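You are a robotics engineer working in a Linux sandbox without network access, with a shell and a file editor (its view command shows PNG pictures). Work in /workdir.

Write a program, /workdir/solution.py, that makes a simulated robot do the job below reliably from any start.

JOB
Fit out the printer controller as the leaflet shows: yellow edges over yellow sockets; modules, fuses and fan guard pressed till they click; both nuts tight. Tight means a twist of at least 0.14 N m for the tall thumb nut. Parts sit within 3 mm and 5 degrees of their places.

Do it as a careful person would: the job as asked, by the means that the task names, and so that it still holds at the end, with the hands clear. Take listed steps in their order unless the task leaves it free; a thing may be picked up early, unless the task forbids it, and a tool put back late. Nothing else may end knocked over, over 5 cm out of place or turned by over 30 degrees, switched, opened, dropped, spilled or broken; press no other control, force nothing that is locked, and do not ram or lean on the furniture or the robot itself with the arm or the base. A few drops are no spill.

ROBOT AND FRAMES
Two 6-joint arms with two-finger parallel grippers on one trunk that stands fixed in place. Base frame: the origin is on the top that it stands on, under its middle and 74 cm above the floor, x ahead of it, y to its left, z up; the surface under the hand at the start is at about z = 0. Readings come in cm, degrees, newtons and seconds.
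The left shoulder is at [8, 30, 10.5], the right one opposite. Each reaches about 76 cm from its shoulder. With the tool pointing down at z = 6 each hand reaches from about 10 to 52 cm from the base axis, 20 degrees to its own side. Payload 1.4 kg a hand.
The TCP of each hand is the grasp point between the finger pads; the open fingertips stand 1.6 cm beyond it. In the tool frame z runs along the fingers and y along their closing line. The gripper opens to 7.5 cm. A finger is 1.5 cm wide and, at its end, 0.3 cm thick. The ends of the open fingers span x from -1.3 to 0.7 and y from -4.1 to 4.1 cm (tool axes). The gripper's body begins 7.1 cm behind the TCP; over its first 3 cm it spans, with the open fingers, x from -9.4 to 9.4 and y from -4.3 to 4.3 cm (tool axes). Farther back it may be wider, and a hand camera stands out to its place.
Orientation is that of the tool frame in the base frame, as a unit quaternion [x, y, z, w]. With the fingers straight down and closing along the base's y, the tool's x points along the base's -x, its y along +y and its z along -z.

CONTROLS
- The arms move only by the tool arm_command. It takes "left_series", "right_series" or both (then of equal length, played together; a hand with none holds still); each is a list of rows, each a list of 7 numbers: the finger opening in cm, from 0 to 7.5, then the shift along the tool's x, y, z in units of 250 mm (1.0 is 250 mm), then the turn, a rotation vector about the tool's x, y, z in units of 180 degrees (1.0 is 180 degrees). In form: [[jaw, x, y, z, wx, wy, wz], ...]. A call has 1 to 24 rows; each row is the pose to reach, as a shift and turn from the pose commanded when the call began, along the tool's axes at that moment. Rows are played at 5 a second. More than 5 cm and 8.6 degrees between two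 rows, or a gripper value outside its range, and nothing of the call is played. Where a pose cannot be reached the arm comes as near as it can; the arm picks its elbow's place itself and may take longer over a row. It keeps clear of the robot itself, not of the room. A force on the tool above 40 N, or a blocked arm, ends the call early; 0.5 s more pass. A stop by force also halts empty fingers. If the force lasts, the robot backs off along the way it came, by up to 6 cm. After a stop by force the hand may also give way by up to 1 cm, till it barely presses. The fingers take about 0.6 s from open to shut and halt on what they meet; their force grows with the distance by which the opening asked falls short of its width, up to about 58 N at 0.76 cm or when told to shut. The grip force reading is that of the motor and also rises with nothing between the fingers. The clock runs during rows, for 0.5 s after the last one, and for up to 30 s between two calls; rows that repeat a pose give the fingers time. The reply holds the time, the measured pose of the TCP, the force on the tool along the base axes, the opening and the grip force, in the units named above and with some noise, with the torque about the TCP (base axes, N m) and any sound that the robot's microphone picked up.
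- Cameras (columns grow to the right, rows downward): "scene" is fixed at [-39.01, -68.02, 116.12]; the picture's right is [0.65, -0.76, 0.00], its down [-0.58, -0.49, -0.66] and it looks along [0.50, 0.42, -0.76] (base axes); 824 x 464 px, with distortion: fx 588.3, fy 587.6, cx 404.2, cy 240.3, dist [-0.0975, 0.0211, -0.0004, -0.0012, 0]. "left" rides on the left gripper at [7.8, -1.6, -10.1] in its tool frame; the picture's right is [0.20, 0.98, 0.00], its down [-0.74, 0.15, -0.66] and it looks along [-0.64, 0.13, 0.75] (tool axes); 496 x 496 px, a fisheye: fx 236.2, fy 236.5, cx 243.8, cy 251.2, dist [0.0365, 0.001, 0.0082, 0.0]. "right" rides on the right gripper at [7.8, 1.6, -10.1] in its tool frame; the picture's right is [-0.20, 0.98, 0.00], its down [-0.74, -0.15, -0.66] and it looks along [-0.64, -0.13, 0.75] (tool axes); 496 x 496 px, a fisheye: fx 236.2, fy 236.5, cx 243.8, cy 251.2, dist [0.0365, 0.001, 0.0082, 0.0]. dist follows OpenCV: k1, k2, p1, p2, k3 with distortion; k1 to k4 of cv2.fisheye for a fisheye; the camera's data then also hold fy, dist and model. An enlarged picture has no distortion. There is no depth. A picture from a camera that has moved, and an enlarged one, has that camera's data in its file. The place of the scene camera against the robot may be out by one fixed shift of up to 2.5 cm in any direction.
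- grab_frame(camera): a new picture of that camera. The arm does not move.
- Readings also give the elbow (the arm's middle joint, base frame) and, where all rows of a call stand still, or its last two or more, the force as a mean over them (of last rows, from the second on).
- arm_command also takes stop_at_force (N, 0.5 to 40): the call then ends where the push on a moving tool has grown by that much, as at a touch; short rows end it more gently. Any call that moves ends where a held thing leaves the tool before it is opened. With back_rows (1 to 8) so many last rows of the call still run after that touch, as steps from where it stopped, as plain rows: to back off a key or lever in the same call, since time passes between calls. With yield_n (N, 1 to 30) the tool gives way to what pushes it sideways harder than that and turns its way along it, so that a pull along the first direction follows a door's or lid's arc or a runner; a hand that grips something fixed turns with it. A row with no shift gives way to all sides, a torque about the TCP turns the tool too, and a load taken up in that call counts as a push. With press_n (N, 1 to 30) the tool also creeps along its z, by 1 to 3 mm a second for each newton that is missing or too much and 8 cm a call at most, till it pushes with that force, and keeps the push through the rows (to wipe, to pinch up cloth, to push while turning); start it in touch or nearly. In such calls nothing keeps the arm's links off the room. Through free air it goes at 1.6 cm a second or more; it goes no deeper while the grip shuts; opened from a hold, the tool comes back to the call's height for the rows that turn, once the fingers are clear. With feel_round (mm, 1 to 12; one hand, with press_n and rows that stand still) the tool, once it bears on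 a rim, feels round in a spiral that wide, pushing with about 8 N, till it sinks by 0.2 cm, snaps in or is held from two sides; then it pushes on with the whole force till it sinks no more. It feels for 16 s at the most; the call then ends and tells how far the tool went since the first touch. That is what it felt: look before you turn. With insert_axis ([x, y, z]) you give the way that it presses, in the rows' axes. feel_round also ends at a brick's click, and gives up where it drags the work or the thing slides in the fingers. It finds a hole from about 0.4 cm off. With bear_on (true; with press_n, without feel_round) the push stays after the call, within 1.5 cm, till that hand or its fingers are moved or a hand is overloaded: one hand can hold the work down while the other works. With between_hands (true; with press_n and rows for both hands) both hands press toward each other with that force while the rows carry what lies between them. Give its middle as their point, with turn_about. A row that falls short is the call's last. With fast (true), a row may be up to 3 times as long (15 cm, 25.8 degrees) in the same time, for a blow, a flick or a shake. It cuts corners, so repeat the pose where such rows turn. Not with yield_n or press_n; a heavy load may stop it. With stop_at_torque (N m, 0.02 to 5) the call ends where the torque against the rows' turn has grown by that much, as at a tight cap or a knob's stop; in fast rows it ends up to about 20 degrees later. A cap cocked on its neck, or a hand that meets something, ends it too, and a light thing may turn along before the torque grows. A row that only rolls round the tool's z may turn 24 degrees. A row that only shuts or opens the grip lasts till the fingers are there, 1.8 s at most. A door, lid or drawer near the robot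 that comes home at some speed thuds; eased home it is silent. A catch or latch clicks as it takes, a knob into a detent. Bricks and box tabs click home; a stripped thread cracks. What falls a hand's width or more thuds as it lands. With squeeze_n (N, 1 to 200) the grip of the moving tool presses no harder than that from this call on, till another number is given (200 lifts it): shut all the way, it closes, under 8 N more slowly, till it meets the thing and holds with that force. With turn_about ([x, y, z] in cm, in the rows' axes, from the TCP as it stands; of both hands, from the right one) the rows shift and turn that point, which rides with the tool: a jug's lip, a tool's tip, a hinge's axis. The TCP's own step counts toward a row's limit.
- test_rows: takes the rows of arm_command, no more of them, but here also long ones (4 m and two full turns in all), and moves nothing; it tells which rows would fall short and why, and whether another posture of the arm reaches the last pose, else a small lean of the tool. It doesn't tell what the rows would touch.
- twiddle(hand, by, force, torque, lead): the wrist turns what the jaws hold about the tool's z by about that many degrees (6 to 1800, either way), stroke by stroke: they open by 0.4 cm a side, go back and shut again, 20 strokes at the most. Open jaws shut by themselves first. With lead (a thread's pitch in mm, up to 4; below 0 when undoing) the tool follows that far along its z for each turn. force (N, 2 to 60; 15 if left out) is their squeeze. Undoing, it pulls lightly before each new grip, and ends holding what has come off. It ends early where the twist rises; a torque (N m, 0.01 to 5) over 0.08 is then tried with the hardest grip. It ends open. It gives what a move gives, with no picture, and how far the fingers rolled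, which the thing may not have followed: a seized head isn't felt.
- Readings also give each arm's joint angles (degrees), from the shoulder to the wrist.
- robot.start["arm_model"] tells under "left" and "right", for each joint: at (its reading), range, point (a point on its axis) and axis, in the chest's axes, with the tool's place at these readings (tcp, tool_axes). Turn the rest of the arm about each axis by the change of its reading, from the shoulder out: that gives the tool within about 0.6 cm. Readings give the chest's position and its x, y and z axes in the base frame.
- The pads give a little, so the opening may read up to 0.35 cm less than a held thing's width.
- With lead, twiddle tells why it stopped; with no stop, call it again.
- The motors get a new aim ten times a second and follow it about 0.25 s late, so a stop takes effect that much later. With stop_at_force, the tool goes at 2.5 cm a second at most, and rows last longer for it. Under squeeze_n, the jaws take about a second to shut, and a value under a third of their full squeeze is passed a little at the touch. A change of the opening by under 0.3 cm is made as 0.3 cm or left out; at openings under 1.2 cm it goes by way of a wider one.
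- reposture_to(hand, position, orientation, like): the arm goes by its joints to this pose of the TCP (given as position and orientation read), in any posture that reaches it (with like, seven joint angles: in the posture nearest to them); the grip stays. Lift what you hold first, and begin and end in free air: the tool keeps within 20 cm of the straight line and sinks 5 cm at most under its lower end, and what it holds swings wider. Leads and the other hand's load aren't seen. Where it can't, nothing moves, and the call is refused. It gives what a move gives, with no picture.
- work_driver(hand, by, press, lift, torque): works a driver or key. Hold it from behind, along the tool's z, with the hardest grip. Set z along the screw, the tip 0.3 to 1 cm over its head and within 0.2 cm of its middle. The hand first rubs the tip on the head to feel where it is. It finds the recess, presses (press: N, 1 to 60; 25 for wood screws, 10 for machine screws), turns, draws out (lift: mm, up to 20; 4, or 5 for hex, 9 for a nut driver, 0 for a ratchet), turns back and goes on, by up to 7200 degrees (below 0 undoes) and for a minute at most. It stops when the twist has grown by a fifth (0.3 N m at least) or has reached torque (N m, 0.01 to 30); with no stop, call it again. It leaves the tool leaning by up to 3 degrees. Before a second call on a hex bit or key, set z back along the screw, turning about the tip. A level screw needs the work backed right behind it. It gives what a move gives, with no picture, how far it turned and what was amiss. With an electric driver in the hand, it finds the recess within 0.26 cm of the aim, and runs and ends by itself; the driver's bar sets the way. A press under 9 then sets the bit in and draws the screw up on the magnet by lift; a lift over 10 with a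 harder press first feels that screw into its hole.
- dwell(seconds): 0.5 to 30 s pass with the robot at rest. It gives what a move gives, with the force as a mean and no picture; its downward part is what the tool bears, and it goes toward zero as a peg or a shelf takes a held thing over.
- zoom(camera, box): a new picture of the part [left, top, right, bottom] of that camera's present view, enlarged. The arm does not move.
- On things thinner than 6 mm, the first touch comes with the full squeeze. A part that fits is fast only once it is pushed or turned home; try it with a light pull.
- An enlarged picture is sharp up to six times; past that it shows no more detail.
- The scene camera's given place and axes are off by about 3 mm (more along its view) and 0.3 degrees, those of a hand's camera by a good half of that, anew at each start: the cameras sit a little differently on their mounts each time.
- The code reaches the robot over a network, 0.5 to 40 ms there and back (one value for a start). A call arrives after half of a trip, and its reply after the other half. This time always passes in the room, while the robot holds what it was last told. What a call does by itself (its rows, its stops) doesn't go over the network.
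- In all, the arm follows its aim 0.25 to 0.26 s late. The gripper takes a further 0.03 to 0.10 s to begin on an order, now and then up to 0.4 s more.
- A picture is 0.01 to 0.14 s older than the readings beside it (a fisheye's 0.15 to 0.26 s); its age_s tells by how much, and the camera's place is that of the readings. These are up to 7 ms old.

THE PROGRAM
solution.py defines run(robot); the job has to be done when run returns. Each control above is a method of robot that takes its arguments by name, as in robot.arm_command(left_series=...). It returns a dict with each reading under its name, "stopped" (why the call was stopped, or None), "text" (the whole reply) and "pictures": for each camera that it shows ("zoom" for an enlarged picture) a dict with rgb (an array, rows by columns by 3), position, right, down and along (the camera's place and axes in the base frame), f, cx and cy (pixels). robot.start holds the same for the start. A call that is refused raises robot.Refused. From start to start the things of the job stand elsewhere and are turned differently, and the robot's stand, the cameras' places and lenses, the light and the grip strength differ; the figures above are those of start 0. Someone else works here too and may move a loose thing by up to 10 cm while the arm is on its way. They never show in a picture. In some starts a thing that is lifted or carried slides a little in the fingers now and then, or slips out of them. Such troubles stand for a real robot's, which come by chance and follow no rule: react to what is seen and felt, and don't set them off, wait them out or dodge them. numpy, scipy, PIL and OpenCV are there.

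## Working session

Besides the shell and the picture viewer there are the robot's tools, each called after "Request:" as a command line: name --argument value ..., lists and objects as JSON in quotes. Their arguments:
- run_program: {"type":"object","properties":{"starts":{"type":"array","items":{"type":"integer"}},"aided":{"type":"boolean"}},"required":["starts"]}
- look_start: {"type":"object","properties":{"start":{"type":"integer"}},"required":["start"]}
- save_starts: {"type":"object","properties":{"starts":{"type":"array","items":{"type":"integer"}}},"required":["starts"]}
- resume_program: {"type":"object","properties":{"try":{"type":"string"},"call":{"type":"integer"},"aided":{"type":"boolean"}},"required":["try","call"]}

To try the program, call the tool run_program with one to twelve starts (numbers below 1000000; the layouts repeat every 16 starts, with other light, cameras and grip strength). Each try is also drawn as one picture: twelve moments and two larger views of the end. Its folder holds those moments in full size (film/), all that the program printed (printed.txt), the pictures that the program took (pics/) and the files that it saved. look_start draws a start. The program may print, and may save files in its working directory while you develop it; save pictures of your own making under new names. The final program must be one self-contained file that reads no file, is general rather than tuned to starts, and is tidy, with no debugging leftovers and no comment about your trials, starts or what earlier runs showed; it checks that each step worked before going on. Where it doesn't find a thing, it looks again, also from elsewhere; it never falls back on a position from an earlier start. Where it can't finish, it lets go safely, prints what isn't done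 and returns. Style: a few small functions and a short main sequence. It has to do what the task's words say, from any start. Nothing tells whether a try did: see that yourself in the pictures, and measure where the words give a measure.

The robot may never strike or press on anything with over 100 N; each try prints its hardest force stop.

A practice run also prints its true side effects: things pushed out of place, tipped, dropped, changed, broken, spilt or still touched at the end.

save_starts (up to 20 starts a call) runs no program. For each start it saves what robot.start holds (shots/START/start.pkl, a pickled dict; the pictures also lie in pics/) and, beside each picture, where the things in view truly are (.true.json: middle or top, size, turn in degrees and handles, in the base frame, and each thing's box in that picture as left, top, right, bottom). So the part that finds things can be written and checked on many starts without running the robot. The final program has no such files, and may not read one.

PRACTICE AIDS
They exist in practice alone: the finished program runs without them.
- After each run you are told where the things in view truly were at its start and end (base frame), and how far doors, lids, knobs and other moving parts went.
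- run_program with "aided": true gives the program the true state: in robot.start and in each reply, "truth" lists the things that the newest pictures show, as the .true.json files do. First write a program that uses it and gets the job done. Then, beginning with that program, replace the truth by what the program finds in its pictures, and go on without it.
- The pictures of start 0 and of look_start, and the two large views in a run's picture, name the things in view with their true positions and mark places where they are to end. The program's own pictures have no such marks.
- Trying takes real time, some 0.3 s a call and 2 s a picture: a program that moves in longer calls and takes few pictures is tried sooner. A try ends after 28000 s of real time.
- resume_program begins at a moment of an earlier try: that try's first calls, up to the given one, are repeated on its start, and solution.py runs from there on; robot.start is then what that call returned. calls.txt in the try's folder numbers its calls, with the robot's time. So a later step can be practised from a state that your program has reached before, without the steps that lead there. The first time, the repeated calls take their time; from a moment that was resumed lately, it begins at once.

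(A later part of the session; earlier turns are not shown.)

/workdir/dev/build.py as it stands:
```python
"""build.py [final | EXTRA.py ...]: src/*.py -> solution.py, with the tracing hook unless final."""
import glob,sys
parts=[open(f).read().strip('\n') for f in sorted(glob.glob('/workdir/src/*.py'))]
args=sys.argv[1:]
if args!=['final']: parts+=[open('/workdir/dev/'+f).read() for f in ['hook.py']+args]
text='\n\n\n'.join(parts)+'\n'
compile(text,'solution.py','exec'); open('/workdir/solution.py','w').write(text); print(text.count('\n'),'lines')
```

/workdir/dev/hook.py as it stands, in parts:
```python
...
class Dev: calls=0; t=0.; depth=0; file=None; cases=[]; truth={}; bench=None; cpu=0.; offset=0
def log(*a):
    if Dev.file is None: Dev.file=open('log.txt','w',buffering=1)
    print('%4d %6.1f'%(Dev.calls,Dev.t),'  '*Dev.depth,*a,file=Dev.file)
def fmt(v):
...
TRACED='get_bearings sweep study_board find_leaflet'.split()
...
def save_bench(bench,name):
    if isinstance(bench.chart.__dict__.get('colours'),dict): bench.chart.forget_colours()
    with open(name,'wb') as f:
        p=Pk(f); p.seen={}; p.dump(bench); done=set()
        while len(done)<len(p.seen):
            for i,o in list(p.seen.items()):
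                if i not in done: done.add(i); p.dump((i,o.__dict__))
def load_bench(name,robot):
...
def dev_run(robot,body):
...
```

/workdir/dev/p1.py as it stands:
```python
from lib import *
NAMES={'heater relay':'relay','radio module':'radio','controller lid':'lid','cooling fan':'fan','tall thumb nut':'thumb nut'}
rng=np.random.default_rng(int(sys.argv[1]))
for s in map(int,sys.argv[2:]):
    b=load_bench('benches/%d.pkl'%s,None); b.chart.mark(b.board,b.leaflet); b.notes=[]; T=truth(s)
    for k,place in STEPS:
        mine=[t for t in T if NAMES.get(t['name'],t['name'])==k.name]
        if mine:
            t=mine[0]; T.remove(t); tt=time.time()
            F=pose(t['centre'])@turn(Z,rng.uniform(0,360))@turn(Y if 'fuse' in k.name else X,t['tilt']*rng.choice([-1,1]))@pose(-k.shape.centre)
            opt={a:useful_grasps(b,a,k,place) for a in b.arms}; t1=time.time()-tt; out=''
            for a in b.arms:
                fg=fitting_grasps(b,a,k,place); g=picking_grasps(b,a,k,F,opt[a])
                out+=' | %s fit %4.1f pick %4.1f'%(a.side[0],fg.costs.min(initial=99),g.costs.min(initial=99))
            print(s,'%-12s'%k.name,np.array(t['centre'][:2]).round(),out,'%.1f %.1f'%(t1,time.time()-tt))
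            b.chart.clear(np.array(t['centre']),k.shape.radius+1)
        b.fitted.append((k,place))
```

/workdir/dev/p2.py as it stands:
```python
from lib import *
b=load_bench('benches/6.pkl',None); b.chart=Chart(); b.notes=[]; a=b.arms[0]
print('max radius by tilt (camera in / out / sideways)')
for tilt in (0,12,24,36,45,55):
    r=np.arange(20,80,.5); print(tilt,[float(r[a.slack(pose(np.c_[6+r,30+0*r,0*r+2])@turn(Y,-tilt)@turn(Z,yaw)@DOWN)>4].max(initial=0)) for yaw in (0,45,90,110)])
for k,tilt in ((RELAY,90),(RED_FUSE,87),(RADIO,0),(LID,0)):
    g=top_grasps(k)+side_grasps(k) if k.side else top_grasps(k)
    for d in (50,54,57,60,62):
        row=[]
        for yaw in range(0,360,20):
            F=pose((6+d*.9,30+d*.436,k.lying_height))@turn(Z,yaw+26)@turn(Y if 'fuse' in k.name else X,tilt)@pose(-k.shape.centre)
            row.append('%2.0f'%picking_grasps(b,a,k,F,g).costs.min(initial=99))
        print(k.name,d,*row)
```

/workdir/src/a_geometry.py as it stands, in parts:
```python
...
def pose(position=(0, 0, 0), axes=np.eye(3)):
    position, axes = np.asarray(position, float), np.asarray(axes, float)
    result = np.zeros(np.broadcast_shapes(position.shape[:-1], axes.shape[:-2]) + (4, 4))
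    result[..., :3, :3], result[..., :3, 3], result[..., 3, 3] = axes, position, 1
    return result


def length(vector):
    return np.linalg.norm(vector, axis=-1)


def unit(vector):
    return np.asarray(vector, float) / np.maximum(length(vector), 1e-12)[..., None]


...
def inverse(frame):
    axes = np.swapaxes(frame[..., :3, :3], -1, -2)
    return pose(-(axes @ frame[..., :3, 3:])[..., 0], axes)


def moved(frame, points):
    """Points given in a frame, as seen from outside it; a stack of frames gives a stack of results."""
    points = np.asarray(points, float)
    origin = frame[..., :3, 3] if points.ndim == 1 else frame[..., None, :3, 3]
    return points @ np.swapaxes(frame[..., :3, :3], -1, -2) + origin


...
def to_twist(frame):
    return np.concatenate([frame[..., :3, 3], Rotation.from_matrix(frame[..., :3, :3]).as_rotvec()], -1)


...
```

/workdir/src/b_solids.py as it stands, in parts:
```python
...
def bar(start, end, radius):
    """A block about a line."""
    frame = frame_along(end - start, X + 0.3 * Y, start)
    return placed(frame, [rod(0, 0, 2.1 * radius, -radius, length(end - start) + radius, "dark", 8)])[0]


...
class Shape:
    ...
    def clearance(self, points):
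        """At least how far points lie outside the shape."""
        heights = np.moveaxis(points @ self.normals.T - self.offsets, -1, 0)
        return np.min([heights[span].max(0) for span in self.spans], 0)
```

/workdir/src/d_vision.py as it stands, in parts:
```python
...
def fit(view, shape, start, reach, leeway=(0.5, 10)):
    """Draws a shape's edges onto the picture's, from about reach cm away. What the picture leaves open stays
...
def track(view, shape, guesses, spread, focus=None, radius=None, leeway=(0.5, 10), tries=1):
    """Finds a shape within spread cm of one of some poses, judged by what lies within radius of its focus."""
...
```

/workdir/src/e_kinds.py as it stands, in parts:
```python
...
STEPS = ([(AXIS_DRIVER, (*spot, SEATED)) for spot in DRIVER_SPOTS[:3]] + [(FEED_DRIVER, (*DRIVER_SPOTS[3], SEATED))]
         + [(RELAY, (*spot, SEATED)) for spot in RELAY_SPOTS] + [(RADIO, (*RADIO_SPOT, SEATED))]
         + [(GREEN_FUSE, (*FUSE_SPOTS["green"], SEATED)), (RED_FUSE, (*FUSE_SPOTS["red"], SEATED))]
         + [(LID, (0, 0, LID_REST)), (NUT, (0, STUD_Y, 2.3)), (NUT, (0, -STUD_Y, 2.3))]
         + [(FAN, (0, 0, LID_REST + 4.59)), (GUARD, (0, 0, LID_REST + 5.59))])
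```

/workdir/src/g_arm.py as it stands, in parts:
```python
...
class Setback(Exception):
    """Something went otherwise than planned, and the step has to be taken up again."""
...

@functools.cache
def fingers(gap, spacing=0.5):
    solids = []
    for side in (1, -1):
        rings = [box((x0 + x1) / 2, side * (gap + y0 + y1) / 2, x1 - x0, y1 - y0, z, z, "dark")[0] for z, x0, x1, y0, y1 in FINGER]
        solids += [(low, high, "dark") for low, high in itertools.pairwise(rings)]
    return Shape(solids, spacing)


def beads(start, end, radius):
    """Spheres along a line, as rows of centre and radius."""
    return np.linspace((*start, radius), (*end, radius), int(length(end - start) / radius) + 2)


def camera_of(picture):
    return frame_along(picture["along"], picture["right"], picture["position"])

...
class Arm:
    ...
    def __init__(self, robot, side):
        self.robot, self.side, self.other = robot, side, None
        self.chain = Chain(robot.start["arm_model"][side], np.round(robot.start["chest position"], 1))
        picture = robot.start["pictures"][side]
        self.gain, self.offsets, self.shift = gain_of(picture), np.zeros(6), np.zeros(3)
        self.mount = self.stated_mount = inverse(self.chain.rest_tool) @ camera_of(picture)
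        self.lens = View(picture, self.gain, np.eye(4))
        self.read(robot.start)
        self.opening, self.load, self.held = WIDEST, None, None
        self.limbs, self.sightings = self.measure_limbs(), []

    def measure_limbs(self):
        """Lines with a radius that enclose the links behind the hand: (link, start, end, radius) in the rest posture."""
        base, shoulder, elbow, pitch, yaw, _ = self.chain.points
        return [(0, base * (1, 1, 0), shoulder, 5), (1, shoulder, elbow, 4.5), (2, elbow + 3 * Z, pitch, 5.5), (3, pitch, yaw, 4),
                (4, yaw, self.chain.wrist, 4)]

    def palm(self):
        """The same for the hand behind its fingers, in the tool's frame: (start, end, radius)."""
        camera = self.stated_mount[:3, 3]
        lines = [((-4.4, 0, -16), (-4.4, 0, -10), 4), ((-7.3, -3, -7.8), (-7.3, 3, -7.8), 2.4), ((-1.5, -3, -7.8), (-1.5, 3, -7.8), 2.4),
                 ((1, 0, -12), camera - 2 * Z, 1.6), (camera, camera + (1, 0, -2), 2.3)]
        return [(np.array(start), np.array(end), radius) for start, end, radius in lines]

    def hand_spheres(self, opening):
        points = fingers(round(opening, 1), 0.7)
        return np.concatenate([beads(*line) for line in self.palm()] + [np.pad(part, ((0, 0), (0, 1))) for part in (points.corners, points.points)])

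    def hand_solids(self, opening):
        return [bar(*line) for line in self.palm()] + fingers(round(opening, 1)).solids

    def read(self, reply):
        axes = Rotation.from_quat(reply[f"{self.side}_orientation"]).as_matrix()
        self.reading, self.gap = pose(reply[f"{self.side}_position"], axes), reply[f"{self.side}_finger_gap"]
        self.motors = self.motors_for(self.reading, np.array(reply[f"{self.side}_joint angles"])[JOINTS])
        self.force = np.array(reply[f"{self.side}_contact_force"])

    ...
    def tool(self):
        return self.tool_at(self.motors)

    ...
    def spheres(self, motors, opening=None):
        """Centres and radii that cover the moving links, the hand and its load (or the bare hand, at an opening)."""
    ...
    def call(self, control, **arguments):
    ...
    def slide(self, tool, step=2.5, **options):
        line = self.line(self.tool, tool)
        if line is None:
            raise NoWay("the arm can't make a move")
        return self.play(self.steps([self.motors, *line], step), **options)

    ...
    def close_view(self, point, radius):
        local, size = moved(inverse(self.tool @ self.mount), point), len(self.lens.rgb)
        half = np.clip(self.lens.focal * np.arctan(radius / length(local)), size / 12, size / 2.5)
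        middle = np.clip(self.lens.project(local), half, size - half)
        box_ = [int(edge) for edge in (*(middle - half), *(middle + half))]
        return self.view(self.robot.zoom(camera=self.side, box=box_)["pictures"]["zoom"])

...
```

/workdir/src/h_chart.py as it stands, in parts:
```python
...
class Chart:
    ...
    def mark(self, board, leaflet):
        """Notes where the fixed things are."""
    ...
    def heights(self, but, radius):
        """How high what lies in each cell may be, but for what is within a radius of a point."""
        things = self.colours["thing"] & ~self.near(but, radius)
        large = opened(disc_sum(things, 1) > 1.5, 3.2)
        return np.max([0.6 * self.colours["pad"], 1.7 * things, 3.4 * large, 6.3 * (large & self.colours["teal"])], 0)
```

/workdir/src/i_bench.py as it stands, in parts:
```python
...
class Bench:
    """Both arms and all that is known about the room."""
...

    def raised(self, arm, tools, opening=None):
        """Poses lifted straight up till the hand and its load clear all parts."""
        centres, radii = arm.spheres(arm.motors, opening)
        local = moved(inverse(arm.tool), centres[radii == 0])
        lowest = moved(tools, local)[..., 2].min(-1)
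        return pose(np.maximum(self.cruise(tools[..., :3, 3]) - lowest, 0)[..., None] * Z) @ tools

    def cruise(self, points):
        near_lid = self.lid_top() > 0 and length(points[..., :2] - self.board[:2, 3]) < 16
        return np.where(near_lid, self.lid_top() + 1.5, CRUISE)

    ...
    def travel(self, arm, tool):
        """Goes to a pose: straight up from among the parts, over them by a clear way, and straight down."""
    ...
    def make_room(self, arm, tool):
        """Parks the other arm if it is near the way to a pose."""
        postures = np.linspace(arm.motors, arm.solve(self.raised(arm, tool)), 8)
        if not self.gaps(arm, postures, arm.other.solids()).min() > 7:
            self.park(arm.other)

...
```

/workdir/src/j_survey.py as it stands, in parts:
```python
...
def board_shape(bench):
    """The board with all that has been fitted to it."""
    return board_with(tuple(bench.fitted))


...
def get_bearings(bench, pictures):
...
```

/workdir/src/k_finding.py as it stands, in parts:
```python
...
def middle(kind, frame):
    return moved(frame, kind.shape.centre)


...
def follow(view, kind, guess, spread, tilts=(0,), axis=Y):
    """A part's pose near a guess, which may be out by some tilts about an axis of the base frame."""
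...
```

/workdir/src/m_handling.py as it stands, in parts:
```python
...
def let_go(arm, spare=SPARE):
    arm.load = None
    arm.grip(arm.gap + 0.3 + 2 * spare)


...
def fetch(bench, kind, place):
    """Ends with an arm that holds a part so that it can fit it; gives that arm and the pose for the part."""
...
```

```bash
cd /workdir; python - <<'EOF'
p='src/i_bench.py'; s=open(p).read()
old=s[s.index("    def raised(self"):s.index("    def cruise(")]
new='''    def raised(self, arm, tools, opening=None):
        """Poses lifted till the fingers and their load clear all parts; far ones are also drawn in, to stay in reach."""
        centres, radii = arm.spheres(arm.motors, opening)
        lowest = moved(tools, moved(inverse(arm.tool), centres[radii == 0]))[..., 2].min(-1)
        lift, outward = np.maximum(self.cruise(tools[..., :3, 3]) - lowest, 0), (tools[..., :3, 3] - arm.chain.points[0]) * (1, 1, 0)
        return pose(lift[..., None] * (Z - unit(outward) * np.clip(length(outward) / 12 - 2.8, 0, 0.8)[..., None])) @ tools

'''
s=s.replace(old,new); open(p,'w').write(s)
p='src/g_arm.py'; s=open(p).read()
old=s[s.index("    def hand_spheres("):s.index("    def read(self")]
new='''    def hand_spheres(self, opening):
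        return np.concatenate([self.palm_spheres, finger_points(round(opening, 1))])

    def hand_solids(self, opening):
        return self.palm_solids + fingers(round(opening, 1)).solids

'''
s=s.replace(old,new)
old=s[s.index("    def palm(self):"):s.index("    def hand_spheres(")]
s=s.replace(old,'')
s=s.replace('''def beads(''','''@functools.cache
def finger_points(gap):
    """Points along the fingers' edges, as spheres of no radius."""
    shape = fingers(gap, 0.7)
    points = np.unique(np.concatenate([shape.corners, shape.points]).round(2), axis=0)
    return np.pad(points[(points[:, 2] > -2.5) | (np.arange(len(points)) % 3 == 0) | (points[:, 0] < -6.9)], ((0, 0), (0, 1)))


def palm(camera):
    """Lines with a radius that enclose the hand behind its fingers, in the tool's frame."""
    lines = [((-4.4, 0, -16), (-4.4, 0, -10), 4), ((-7.3, -3, -7.8), (-7.3, 3, -7.8), 2.4), ((-1.5, -3, -7.8), (-1.5, 3, -7.8), 2.4),
             ((1, 0, -12), camera - 2 * Z, 1.6), (camera, camera + (1, 0, -2), 2.3)]
    return [(np.array(start), np.array(end), radius) for start, end, radius in lines]


def beads(''')
s=s.replace('''        self.limbs, self.sightings = self.measure_limbs(), []
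''','''        self.limbs, self.sightings = self.measure_limbs(), []
        self.palm_spheres = np.concatenate([beads(*line) for line in palm(self.mount[:3, 3])])
        self.palm_solids = [bar(*line) for line in palm(self.mount[:3, 3])]
''')
open(p,'w').write(s)
p='dev/lib.py'; s=open(p).read()
s+='''
def plan_bench(s):
    b=load_bench('/workdir/dev/benches/%d.pkl'%s,None); b.chart.mark(b.board,b.leaflet); b.notes=[]
    for a in b.arms: a.palm_spheres=np.concatenate([beads(*l) for l in palm(a.mount[:3,3])]); a.palm_solids=[bar(*l) for l in palm(a.mount[:3,3])]
    return b
'''
open(p,'w').write(s)
EOF
cd dev; sed -i "s/b=load_bench('benches\/6.pkl',None)/b=plan_bench(14)/; /^print('max/,+2d; s/6+d\*.9,30+d\*.436/6+d*.5,30+d*.866/; s/yaw+26/yaw+60/; s/range(0,360,20)/range(0,180,10)/" p2.py; sed -i "s/b=load_bench('benches\/%d.pkl'%s,None)/b=plan_bench(s)/" p1.py; python p2.py; python -m cProfile -s tottime p1.py 0 0 | grep -A14 tottime | cut -c1-150
```

```text
relay 50  4  2  1  2  1  1  1  1  1  1  1  1  1  1  1  2  1  2
relay 54  5  5  3  2  3  3  2  2  2  2  2  2  2  3  3  2  3  5
relay 57  6  6  6  3  5  5  3  3  3  3  3  3  3  5  5  3  6  6
relay 60  8  8  8  8  8  5  5  5  5  5  5  5  5  5  8  6  8  8
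relay 62  8  8  8 99 99 99 99  5  5  5  5  5 99 99 99 99  8  8
red fuse 50  1  1  1  1  1  1  1  1  2  4  2  1  2  2  2  2  2  2
red fuse 54  2  2  2  2  2  3  2  3  5  5  5  3  3  4  2  2  2  2
red fuse 57  2  2  2  2  3  5  3  5  5  5  5  5  5  4  4  4  4  4
red fuse 60  5  5  5  5  5  6  8  8  7  7  7  8  8  8 99  5  4  4
red fuse 62  5  5  5  5 99 99 99  8  8  8  8  8 99 99 99 99 99 99
radio 50  1  1  1  1  1  1  1  1  1  1  1  1  1  1  1  1  1  1
radio 54  3  3  3  3  3  3  2  3  3  3  3  3  3  3  3  2  3  3
radio 57  3  3  3  4  7  7  4  3  3  3  3  4  4  7  7  4  4  3
radio 60  7  7  7  7  7  7  7  7  7  7  7  7  7  7  7  7  7  7
radio 62  7  7  7 99 99 99 99  7  7  7  7  7 99 99 99 99  7  7
lid 50  2  2  2  2  3  3  2  2  2  2  2  2  2  3  3  2  2  2
lid 54  3  3  3  3  3  3  3  3  3  3  3  3  3  3  3  3  3  3
lid 57  7  7  7  7  7  7  7  7  7  7  7  7  7  7  7  7  7  7
lid 60  7  7  7  7 99 99  7  7  7  7  7  7  7 99 99  7  7  7
lid 62  7  7 99 99 99 99 99 99  7  7  7 99 99 99 99 99 99  7
   ncalls  tottime  percall  cumtime  percall filename:lineno(function)
  1654330   18.036    0.000   18.036    0.000 {method 'reduce' of 'numpy.ufunc' objects}
    27656    4.245    0.000   23.218    0.001 b_solids.py:112(clearance)
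     2402    2.277    0.001    7.281    0.003 b_solids.py:68(__init__)
   547596    0.986    0.000    1.549    0.000 numeric.py:1420(normalize_axis_tuple)
    71196    0.943    0.000    3.031    0.000 numeric.py:1556(cross)
       14    0.750    0.054    0.849    0.061 b_solids.py:23(likeness)
    93760    0.674    0.000    0.830    0.000 a_geometry.py:44(moved)
   242330    0.596    0.000    2.298    0.000 numeric.py:1482(moveaxis)
94404/62936    0.590    0.000    0.847    0.000 numeric.py:1219(roll)
  1477065    0.478    0.000   17.653    0.000 {method 'max' of 'numpy.ndarray' objects}
    95482    0.374    0.000    0.720    0.000 _linalg.py:2623(norm)
    16074    0.330    0.000    0.679    0.000 a_geometry.py:31(turn)
   519610    0.294    0.000    0.294    0.000 {built-in method numpy.arange}
  1477065    0.292    0.000   17.175    0.000 _methods.py:41(_amax)
```

```bash
cd /workdir; python - <<'EOF'
p='src/b_solids.py'; s=open(p).read()
s=s.replace('''        heights = np.moveaxis(points @ self.normals.T - self.offsets, -1, 0)
        return np.min([heights[span].max(0) for span in self.spans], 0)''','''        heights = self.normals @ points.reshape(-1, 3).T - self.offsets[:, None]
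        return np.min([heights[span].max(0) for span in self.spans], 0).reshape(points.shape[:-1])''')
open(p,'w').write(s)
EOF
cat > src/n_fitting.py <<'EOF'
# ---------------------------------------------------------------- fitting a part

def sight_place(bench, arm, goal):
    """From one close picture: a goal on the board as it shows there. The load's pose in the hand is renewed."""
    kind, place, part = arm.load, inverse(bench.board) @ goal, arm.tool @ arm.held
    radius = kind.shape.radius + 1.6
    view = arm.close_view((middle(kind, part) + goal[:3, 3] + kind.entry * Z) / 2, radius)
    seen = fit(view, kind.shape, part, 0.12, (0.2, 3))
    part = seen.frame if seen.share > SURE else follow(view, kind, part, 0.5, (0, 12, -12), arm.tool[:3, 1])
    arm.held = inverse(arm.tool) @ part
    view.blockers.append((kind.shape, part))
    board = track(view, board_shape(bench), [bench.board], 0.7, place[:3, 3] + 0.6 * Z, radius, (0.5, 0.4))
    if board.share < SEEN:
        raise Setback("its place can't be made out")
    return board.frame @ place


def line_up(bench, arm, goal):
    """Brings the load to just over its place; gives the place as last seen."""
    kind = arm.load
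    bench.make_room(arm, goal @ inverse(arm.held))
    bench.travel(arm, goal @ pose((kind.entry + 1.8) * Z) @ inverse(arm.held))
    for count in range(7):
        seen = sight_place(bench, arm, goal)
        hover = seen @ pose((kind.entry + 0.25) * Z)
        miss = to_twist(inverse(hover) @ arm.tool @ arm.held)
        log('miss', miss[:3], np.degrees(miss[3:]), 'held', fmt(arm.held))
        if length(miss[:2]) < 0.04 + 0.01 * count and abs(miss[2]) < 0.2 and np.degrees(length(miss[3:])) < 1.5 + 0.3 * count:
            break
        arm.slide(hover @ inverse(arm.held), 1.0, still=1)
    return seen


def push(arm, way, force, rows=6, **options):
    """Presses in a direction of the base frame."""
    reply = arm.call("arm_command", **{f"{arm.side}_series": [[arm.opening, 0, 0, 0, 0, 0, 0]] * rows}, press_n=force,
                     insert_axis=(way @ arm.tool[:3, :3]).tolist(), **options)
    return reply["text"]


def fit_part(bench, arm, goal):
    seen = line_up(bench, arm, goal)
    for force, options in ((4, {}), (15, dict(feel_round=2)), (30, {})):
        push(arm, -seen[:3, 2], force, **options)
        log('expected', fmt(inverse(seen) @ arm.tool @ arm.held))
        log('seen    ', fmt(inverse(sight_place(bench, arm, goal)) @ arm.tool @ arm.held))
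    kind = arm.load
    let_go(arm, 0.25)
    arm.slide(arm.tool @ pose(-3 * Z))
    view = arm.close_view(goal[:3, 3], kind.shape.radius + 1.6)
    board = track(view, board_shape(bench), [bench.board], 0.7, (inverse(bench.board) @ goal)[:3, 3], kind.shape.radius + 1.6, (0.5, 0.4))
    seen = board.frame @ inverse(bench.board) @ goal
    log('final   ', fmt(inverse(seen) @ follow(view, kind, seen, 0.5)))
EOF
cat > dev/r_try.py <<'EOF'
TRACED+='find inspect identify pick_up close_in take_hold look_in_hand hand_over lay_down fetch line_up fit_part chart_anew Bench.park'.split()
def body(robot):
    bench=Bench(robot); get_bearings(bench,robot.start['pictures'])
    for n,(kind,place) in enumerate(STEPS[:2]):
        save_bench(bench,'bench%d_%d.pkl'%(n,Dev.calls)); log('STEP',n)
        arm,goal=fetch(bench,kind,place); fit_part(bench,arm,goal); bench.fitted.append((kind,place))
def run(robot): dev_run(robot,body)
EOF
python dev/build.py r_try.py; cd dev; python p1.py 0 0 | tail -5
```

```text
1790 lines
0 lid          [ 48. -34.]  | l fit  0.7 pick 99.0 | r fit  0.5 pick  1.0 0.2 0.4
0 thumb nut    [18. -2.]  | l fit  0.6 pick  7.5 | r fit  2.0 pick  6.2 0.9 1.3
0 thumb nut    [ 31. -23.]  | l fit  2.7 pick 99.0 | r fit  0.5 pick  7.5 1.1 1.4
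0 fan          [10. -6.]  | l fit  0.9 pick  1.5 | r fit  0.7 pick  3.4 0.7 1.0
0 fan guard    [ 23. -40.]  | l fit  0.9 pick 99.0 | r fit  0.8 pick  1.1 0.2 0.4
```

Request:
run_program --starts '[0,3]'

```text
start 0: the program ran to its end; ended at 278 s after 154 calls; force stops 0; side effects: none; picture: runs/013_start0/film.png
truly, at the start (base frame, cm): controller lid middle [48.5, -33.7, 3.1], turned 110.0 degrees; cooling fan middle [10.4, -6.1, 0.5], turned -170.0 degrees; axis driver middle [7.0, 6.8, 0.7], turned 106.0 degrees; axis driver middle [41.2, 8.3, 0.7], turned -105.0 degrees; axis driver middle [33.0, 45.3, 0.7], turned -69.0 degrees; feed driver middle [20.9, 34.7, 1.0], turned -177.0 degrees; heater relay middle [16.8, 3.7, 0.8], turned -5.0 degrees; heater relay middle [12.5, 10.3, 0.8], turned -154.0 degrees; radio module middle [33.5, 26.2, 1.4], turned 63.0 degrees; red fuse middle [31.4, 13.0, 0.4], turned -129.0 degrees; green fuse middle [43.6, 15.7, 0.2], turned -80.0 degrees; fan guard middle [23.1, -40.4, 0.4], turned -151.0 degrees; tall thumb nut middle [18.5, -1.9, 1.0], turned 164.0 degrees; tall thumb nut middle [31.3, -23.3, 1.0], turned 96.0 degrees; fuse holder middle [41.0, 27.0, 0.6], turned -90.0 degrees; parts pad middle [27.7, 26.6, 0.3], turned -96.0 degrees
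truly, at the end (base frame, cm): controller lid middle [48.5, -33.7, 3.1], turned 110.0 degrees; cooling fan middle [10.4, -6.1, 0.5], turned -170.0 degrees; axis driver middle [7.0, 6.8, 0.7], turned 106.0 degrees; axis driver middle [31.6, 5.4, 2.7], turned -91.0 degrees; axis driver middle [31.6, 1.5, 2.8], turned -90.0 degrees; feed driver middle [20.9, 34.7, 1.0], turned -177.0 degrees; heater relay middle [16.8, 3.7, 0.8], turned -5.0 degrees; heater relay middle [12.5, 10.3, 0.8], turned -154.0 degrees; radio module middle [33.5, 26.2, 1.4], turned 63.0 degrees; red fuse middle [31.4, 13.0, 0.4], turned -129.0 degrees; green fuse middle [43.6, 15.7, 0.2], turned -80.0 degrees; fan guard middle [23.1, -40.4, 0.4], turned -151.0 degrees; tall thumb nut middle [18.5, -1.9, 1.0], turned 164.0 degrees; tall thumb nut middle [31.3, -23.3, 1.0], turned 96.0 degrees; parts pad middle [27.7, 26.6, 0.3], turned -96.0 degrees; leaflet middle [58.0, 6.8, 13.3], turned -96.0 degrees
013_start0 t 278 real 440 calls 154

start 3: the program ran to its end; ended at 255 s after 157 calls; force stops 2, the hardest at 40 N; side effects: none; picture: runs/013_start3/film.png
truly, at the start (base frame, cm): controller lid middle [52.3, -39.3, 3.1], turned -137.0 degrees; cooling fan middle [33.9, -41.5, 0.5], turned 67.0 degrees; axis driver middle [34.5, 15.4, 0.7], turned -131.0 degrees; axis driver middle [48.0, 14.1, 0.7], turned 150.0 degrees; axis driver middle [44.9, 8.7, 0.7], turned 122.0 degrees; feed driver middle [24.8, 12.3, 0.7], turned -61.0 degrees; heater relay middle [52.4, 28.6, 0.8], turned -97.0 degrees; heater relay middle [50.1, -9.4, 0.8], turned 73.0 degrees; radio module middle [18.6, 17.6, 0.8], turned 93.0 degrees; red fuse middle [29.4, 42.1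, 0.2], turned 89.0 degrees; green fuse middle [20.0, 6.1, 0.2], turned -142.0 degrees; fan guard middle [24.9, -23.6, 0.4], turned 13.0 degrees; tall thumb nut middle [17.7, -14.9, 1.0], turned -27.0 degrees; tall thumb nut middle [20.2, -34.5, 1.0], turned 115.0 degrees; parts pad middle [34.0, 27.0, 0.3], turned -90.0 degrees; fuse holder middle [46.0, 27.0, 0.6], turned -90.0 degrees
truly, at the end (base frame, cm): controller lid middle [52.3, -39.3, 3.1], turned -137.0 degrees; cooling fan middle [33.9, -41.5, 0.5], turned 67.0 degrees; axis driver middle [36.5, 5.1, 2.7], turned -90.0 degrees; axis driver middle [36.6, 1.8, 2.7], turned -90.0 degrees; axis driver middle [44.9, 8.7, 0.7], turned 122.0 degrees; feed driver middle [24.8, 12.3, 0.7], turned -61.0 degrees; heater relay middle [52.4, 28.6, 0.8], turned -97.0 degrees; heater relay middle [50.1, -9.4, 0.8], turned 73.0 degrees; radio module middle [18.6, 17.6, 0.8], turned 93.0 degrees; red fuse middle [29.4, 42.1, 0.2], turned 89.0 degrees; green fuse middle [20.0, 6.1, 0.2], turned -142.0 degrees; fan guard middle [24.9, -23.6, 0.4], turned 13.0 degrees; tall thumb nut middle [17.7, -14.9, 1.0], turned -27.0 degrees; tall thumb nut middle [20.2, -34.5, 1.0], turned 115.0 degrees; parts pad middle [34.0, 27.0, 0.3], turned -90.0 degrees; leaflet middle [63.2, 0.9, 13.3], turned -90.0 degrees
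013_start3 t 255 real 404 calls 157
```

```bash
cd /workdir; ls; ls src dev; wc -l src/*.py; ls runs | tail -5; wc runs/013_start0/log.txt
```

```text
dev
pics
runs
shots
solution.py
src
start0
dev:
__pycache__
ba.py
benches
board0.pkl
board1.pkl
build.py
c1.py
c2.py
c3.py
c4.py
c5.py
c6.py
c7.py
cal_008_start0.pkl
cal_008_start16.pkl
cal_008_start32.pkl
driver1.pkl
ex.py
f1.py
fan1.pkl
fuse1.pkl
guard1.pkl
hook.py
lib.py
lid1.pkl
mont.py
nut1.pkl
old_solids.py
p1.py
p2.py
p3.py
pm.py
r_survey.py
r_try.py
radio1.pkl
relay1.pkl
t1.py
t2.py
t3.py
t4.py
t5.py
t6.py
t7.py
t8.py
v1.py
x2.py

src:
a_geometry.py
b_solids.py
c_models.py
d_vision.py
e_kinds.py
f_chain.py
g_arm.py
h_chart.py
i_bench.py
j_survey.py
k_finding.py
l_grasps.py
m_handling.py
n_fitting.py
   83 src/a_geometry.py
  115 src/b_solids.py
   91 src/c_models.py
  238 src/d_vision.py
   58 src/e_kinds.py
   43 src/f_chain.py
  213 src/g_arm.py
  113 src/h_chart.py
  121 src/i_bench.py
  141 src/j_survey.py
   83 src/k_finding.py
  143 src/l_grasps.py
  146 src/m_handling.py
   53 src/n_fitting.py
 1641 total
012_start7
012_start8
012_start9
013_start0
013_start3
  332  5705 32046 runs/013_start0/log.txt
```

```bash
cd /workdir; cat src/n_fitting.py src/m_handling.py; cat dev/r_try.py
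```

```text
# ---------------------------------------------------------------- fitting a part

def sight_place(bench, arm, goal):
    """From one close picture: a goal on the board as it shows there. The load's pose in the hand is renewed."""
    kind, place, part = arm.load, inverse(bench.board) @ goal, arm.tool @ arm.held
    radius = kind.shape.radius + 1.6
    view = arm.close_view((middle(kind, part) + goal[:3, 3] + kind.entry * Z) / 2, radius)
    seen = fit(view, kind.shape, part, 0.12, (0.2, 3))
    part = seen.frame if seen.share > SURE else follow(view, kind, part, 0.5, (0, 12, -12), arm.tool[:3, 1])
    arm.held = inverse(arm.tool) @ part
    view.blockers.append((kind.shape, part))
    board = track(view, board_shape(bench), [bench.board], 0.7, place[:3, 3] + 0.6 * Z, radius, (0.5, 0.4))
    if board.share < SEEN:
        raise Setback("its place can't be made out")
    return board.frame @ place


def line_up(bench, arm, goal):
    """Brings the load to just over its place; gives the place as last seen."""
    kind = arm.load
    bench.make_room(arm, goal @ inverse(arm.held))
    bench.travel(arm, goal @ pose((kind.entry + 1.8) * Z) @ inverse(arm.held))
    for count in range(7):
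        seen = sight_place(bench, arm, goal)
        hover = seen @ pose((kind.entry + 0.25) * Z)
        miss = to_twist(inverse(hover) @ arm.tool @ arm.held)
        log('miss', miss[:3], np.degrees(miss[3:]), 'held', fmt(arm.held))
        if length(miss[:2]) < 0.04 + 0.01 * count and abs(miss[2]) < 0.2 and np.degrees(length(miss[3:])) < 1.5 + 0.3 * count:
            break
        arm.slide(hover @ inverse(arm.held), 1.0, still=1)
    return seen


def push(arm, way, force, rows=6, **options):
    """Presses in a direction of the base frame."""
    reply = arm.call("arm_command", **{f"{arm.side}_series": [[arm.opening, 0, 0, 0, 0, 0, 0]] * rows}, press_n=force,
                     insert_axis=(way @ arm.tool[:3, :3]).tolist(), **options)
    return reply["text"]


def fit_part(bench, arm, goal):
    seen = line_up(bench, arm, goal)
    for force, options in ((4, {}), (15, dict(feel_round=2)), (30, {})):
        push(arm, -seen[:3, 2], force, **options)
        log('expected', fmt(inverse(seen) @ arm.tool @ arm.held))
        log('seen    ', fmt(inverse(sight_place(bench, arm, goal)) @ arm.tool @ arm.held))
    kind = arm.load
    let_go(arm, 0.25)
    arm.slide(arm.tool @ pose(-3 * Z))
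    view = arm.close_view(goal[:3, 3], kind.shape.radius + 1.6)
    board = track(view, board_shape(bench), [bench.board], 0.7, (inverse(bench.board) @ goal)[:3, 3], kind.shape.radius + 1.6, (0.5, 0.4))
    seen = board.frame @ inverse(bench.board) @ goal
    log('final   ', fmt(inverse(seen) @ follow(view, kind, seen, 0.5)))
# ---------------------------------------------------------------- picking up, passing on and laying down

def take_hold(arm, kind, frame, width):
    """Shuts the fingers on a part that is in a known pose between them."""
    arm.grip(0)
    if not width - 0.7 < arm.gap < width + 0.9 or arm.gap < 0.08:
        raise Setback("the fingers didn't meet the part")
    arm.load, arm.held = kind, inverse(arm.tool) @ frame


def let_go(arm, spare=SPARE):
    arm.load = None
    arm.grip(arm.gap + 0.3 + 2 * spare)


def look_in_hand(arm):
    """Finds out how the load sits between the fingers."""
    kind, guess = arm.load, arm.tool @ arm.held
    if arm.gap < 0.08:
        raise Setback("the part has slipped out")
    view = arm.close_view(middle(kind, guess), 1.2 * kind.shape.radius + 0.6)
    arm.held = inverse(arm.tool) @ follow(view, kind, guess, 0.7, (0, 14, -14, 28, -28), arm.tool[:3, 1])


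def close_in(arm, kind, frame, aim, blind=False):
    """Brings the open fingers about a part, looking at it on the way. The aim gives the tool's pose for the part's."""
    for back in (1.8, 1.8, 1.8, 0):
        view = arm.close_view(middle(kind, frame), 1.2 * kind.shape.radius + 1.5)
        view.blockers = view.blockers[: 1 if blind else None]
        before, frame = frame, follow(view, kind, frame, 1.5, (0, 12, -12), Z)
        if apart(before, frame)[1] > 35:
            raise Setback("the part lies otherwise than it seemed")
        tool = aim(frame)
        if length((moved(inverse(tool), moved(arm.tool, TIP * Z)))[:2]) < 0.25 and apart(arm.tool, tool)[0] < 2.4 or not back:
            break
        arm.slide(tool @ pose(-back * Z))
    arm.slide(tool, 1.0, still=1)
    if apart(arm.tool, tool)[0] > 0.12:
        arm.slide(tool, 1.0, still=1)
    return frame


def pick_up(bench, kind, options):
    """Finds a part and lifts it with the arm and grasp that serve best."""
    arm, frame = find(bench, kind)
    choices = [(each, picking_grasps(bench, each, kind, frame, options[each])) for each in bench.arms]
    arm, grasps = min(choices, key=lambda choice: choice[1].costs.min(initial=np.inf) - 0.5 * (choice[0] is arm))
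    if not len(grasps.costs):
        raise Setback("it lies out of reach")
    grasp = grasps[:1]
    options[arm] = options[arm].plus(3.0 * (apart(options[arm].frames, grasp.frames[0])[1] < 15))

    def aim(seen):
        return picking_poses(kind, seen, grasp, 3.0)[0][0]

    bench.make_room(arm, aim(frame))
    arm.opening = min(grasp.widths[0] + 2 * SPARE, WIDEST)
    bench.travel(arm, aim(frame) @ pose(-3 * Z))
    frame = close_in(arm, kind, frame, aim)
    take_hold(arm, kind, frame, grasp.widths[0])
    arm.slide(pose(3 * Z) @ arm.tool)
    bench.chart.clear(middle(kind, frame), kind.shape.radius + 1.2)
    bench.forget(middle(kind, frame))
    return arm


def meeting_places(bench, giver, takes, count=8000):
    """Poses of a held part in mid-air, with the number of a grasp for the other hand, the handiest first."""
    taker = giver.other
    frames = pose(bench.random.uniform((16, -24, 9), (44, 24, 20), (count, 3)), Rotation.random(count, rng=bench.random).as_matrix())
    frames = frames[giver.slack(frames @ inverse(giver.held)) > 8]
    gives, tools = frames @ inverse(giver.held), frames[:, None] @ takes.frames
    slack = np.minimum(taker.slack(tools), taker.slack(tools @ pose(-5 * Z)))
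    slack = np.minimum(slack, np.minimum(giver.slack(gives), giver.slack(gives @ pose(-5 * Z)))[:, None])
    over_board = np.maximum(16 - length(frames[:, :2, 3] - bench.board[:2, 3]), 0)
    costs = takes.costs + barred(slack > 7) + 30 / np.maximum(slack, 1) + (frames[:, 2, 3] / 5 + over_board / 5 + bench.effort(giver, gives) / 2)[:, None]
    for number, k in zip(*np.unravel_index(np.argsort(costs, axis=None)[: min(np.isfinite(costs).sum(), 150)], costs.shape)):
        giving, taking = giver.solve(gives[number]), taker.solve(tools[number, k] @ pose(np.outer((0, -5), Z)))
        fixed = bench.fixtures(CRUISE - 1)
        if (bench.gaps(giver, giving, fixed + taker.link_solids(taking[0])) > 1 and not bench.folded(giver, giving)
                and bench.gaps(taker, taking, fixed + giver.link_solids(giving), 3).min() > 1 and not bench.folded(taker, taking).any()):
            yield frames[number], k


def hand_over(bench, giver, place):
    """Passes the load to the other hand, in a grasp to fit it with; False where there is none."""
    kind, taker = giver.load, giver.other
    takes = fitting_grasps(bench, taker, kind, place)
    takes = takes.plus(passing_costs(giver, inverse(giver.held), giver.gap + 0.15, takes))[:8]
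    frame, k = next(meeting_places(bench, giver, takes), (None, None))
    if frame is None:
        return False
    bench.make_room(giver, frame @ inverse(giver.held))
    bench.travel(giver, frame @ inverse(giver.held))
    look_in_hand(giver)
    frame, taker.opening = giver.tool @ giver.held, takes.widths[k] + 2 * SPARE
    bench.travel(taker, frame @ takes.frames[k] @ pose(-4.5 * Z))
    frame = close_in(taker, kind, frame, lambda seen: seen @ takes.frames[k], blind=True)
    take_hold(taker, kind, frame, takes.widths[k])
    let_go(giver, 0.4)
    giver.slide(giver.tool @ pose(-5 * Z))
    return True


def lay_down(bench, arm, options, count=900):
    """Lays the load on open ground, in a place and a way from which it can be picked better."""
    kind, room = arm.load, bench.chart.room()
    points = bench.random.uniform((14, -52, 0), (47, 52, 0), (20 * count, 3))
    points = points[np.argsort(-np.minimum(bench.chart.at(room, points), kind.shape.radius + 3), kind="stable")[:count]]
    attitudes_ = inverse(frame_along(np.array([Z, X, -X, Y, -Y]), (0.6, 0.5, 0.4)))
    attitude = attitudes_[(attitudes_ @ inverse(arm.held))[:, 2, 2].argmin()]
    frames = pose(points) @ turn(Z, bench.random.uniform(0, 360, count)) @ attitude @ pose(-kind.shape.centre)
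    frames = pose(-moved(frames, kind.shape.corners)[..., 2].min(-1)[:, None] * Z) @ frames
    costs = strain(bench, arm, frames @ inverse(arm.held))
    frames, costs = frames[np.isfinite(costs)], costs[np.isfinite(costs)]
    further = []
    for each in bench.arms:
        grasps = options[each][angle_between((attitude @ options[each].frames)[:, :3, 2], -Z) < 42][:24]
        further.append((grasps.costs + picking_costs(bench, each, kind, frames, grasps)[0]).min(-1, initial=2 * SHIFTING))
    costs += np.min(further, 0) + bench.effort(arm, frames @ inverse(arm.held)) / 2 + 3 * np.maximum(
        kind.shape.radius + 3 - bench.chart.at(room, middle(kind, frames)), 0)
    tools = frames @ inverse(arm.held)
    costs += barred(bench.gaps(arm, arm.solve(tools), bench.fixtures(-1)) > 0.5) + barred(~bench.folded(arm, arm.solve(tools)))
    if not np.isfinite(costs).any():
        raise Setback("there is nowhere to lay it")
    bench.make_room(arm, tools[costs.argmin()])
    bench.travel(arm, pose(1.5 * Z) @ tools[costs.argmin()])
    lowest = min(moved(arm.tool, fingers(round(arm.gap, 1)).corners)[:, 2].min(), moved(arm.tool @ arm.held, kind.shape.corners)[:, 2].min())
    arm.settle(pose(-lowest * Z) @ arm.tool, tries=2)
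    bench.note(middle(kind, arm.tool @ arm.held), kind)
    let_go(arm)
    arm.slide(arm.tool @ pose(-3 * Z))


def fetch(bench, kind, place):
    """Ends with an arm that holds a part so that it can fit it; gives that arm and the pose for the part."""
    options = {arm: useful_grasps(bench, arm, kind, place) for arm in bench.arms}
    for _ in range(7):
        arm = next((arm for arm in bench.arms if arm.load), None) or pick_up(bench, kind, options)
        look_in_hand(arm)
        costs, goals = fitting_costs(bench, arm, kind, place, gathered([(inverse(arm.held), arm.gap + 0.15, 0)]))
        if np.isfinite(costs[0]):
            return arm, goals[0]
        if not hand_over(bench, arm, place):
            lay_down(bench, arm, options)
    raise Setback("it can't be taken the right way")
TRACED+='find inspect identify pick_up close_in take_hold look_in_hand hand_over lay_down fetch line_up fit_part chart_anew Bench.park'.split()
def body(robot):
    bench=Bench(robot); get_bearings(bench,robot.start['pictures'])
    for n,(kind,place) in enumerate(STEPS[:2]):
        save_bench(bench,'bench%d_%d.pkl'%(n,Dev.calls)); log('STEP',n)
        arm,goal=fetch(bench,kind,place); fit_part(bench,arm,goal); bench.fitted.append((kind,place))
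def run(robot): dev_run(robot,body)
```

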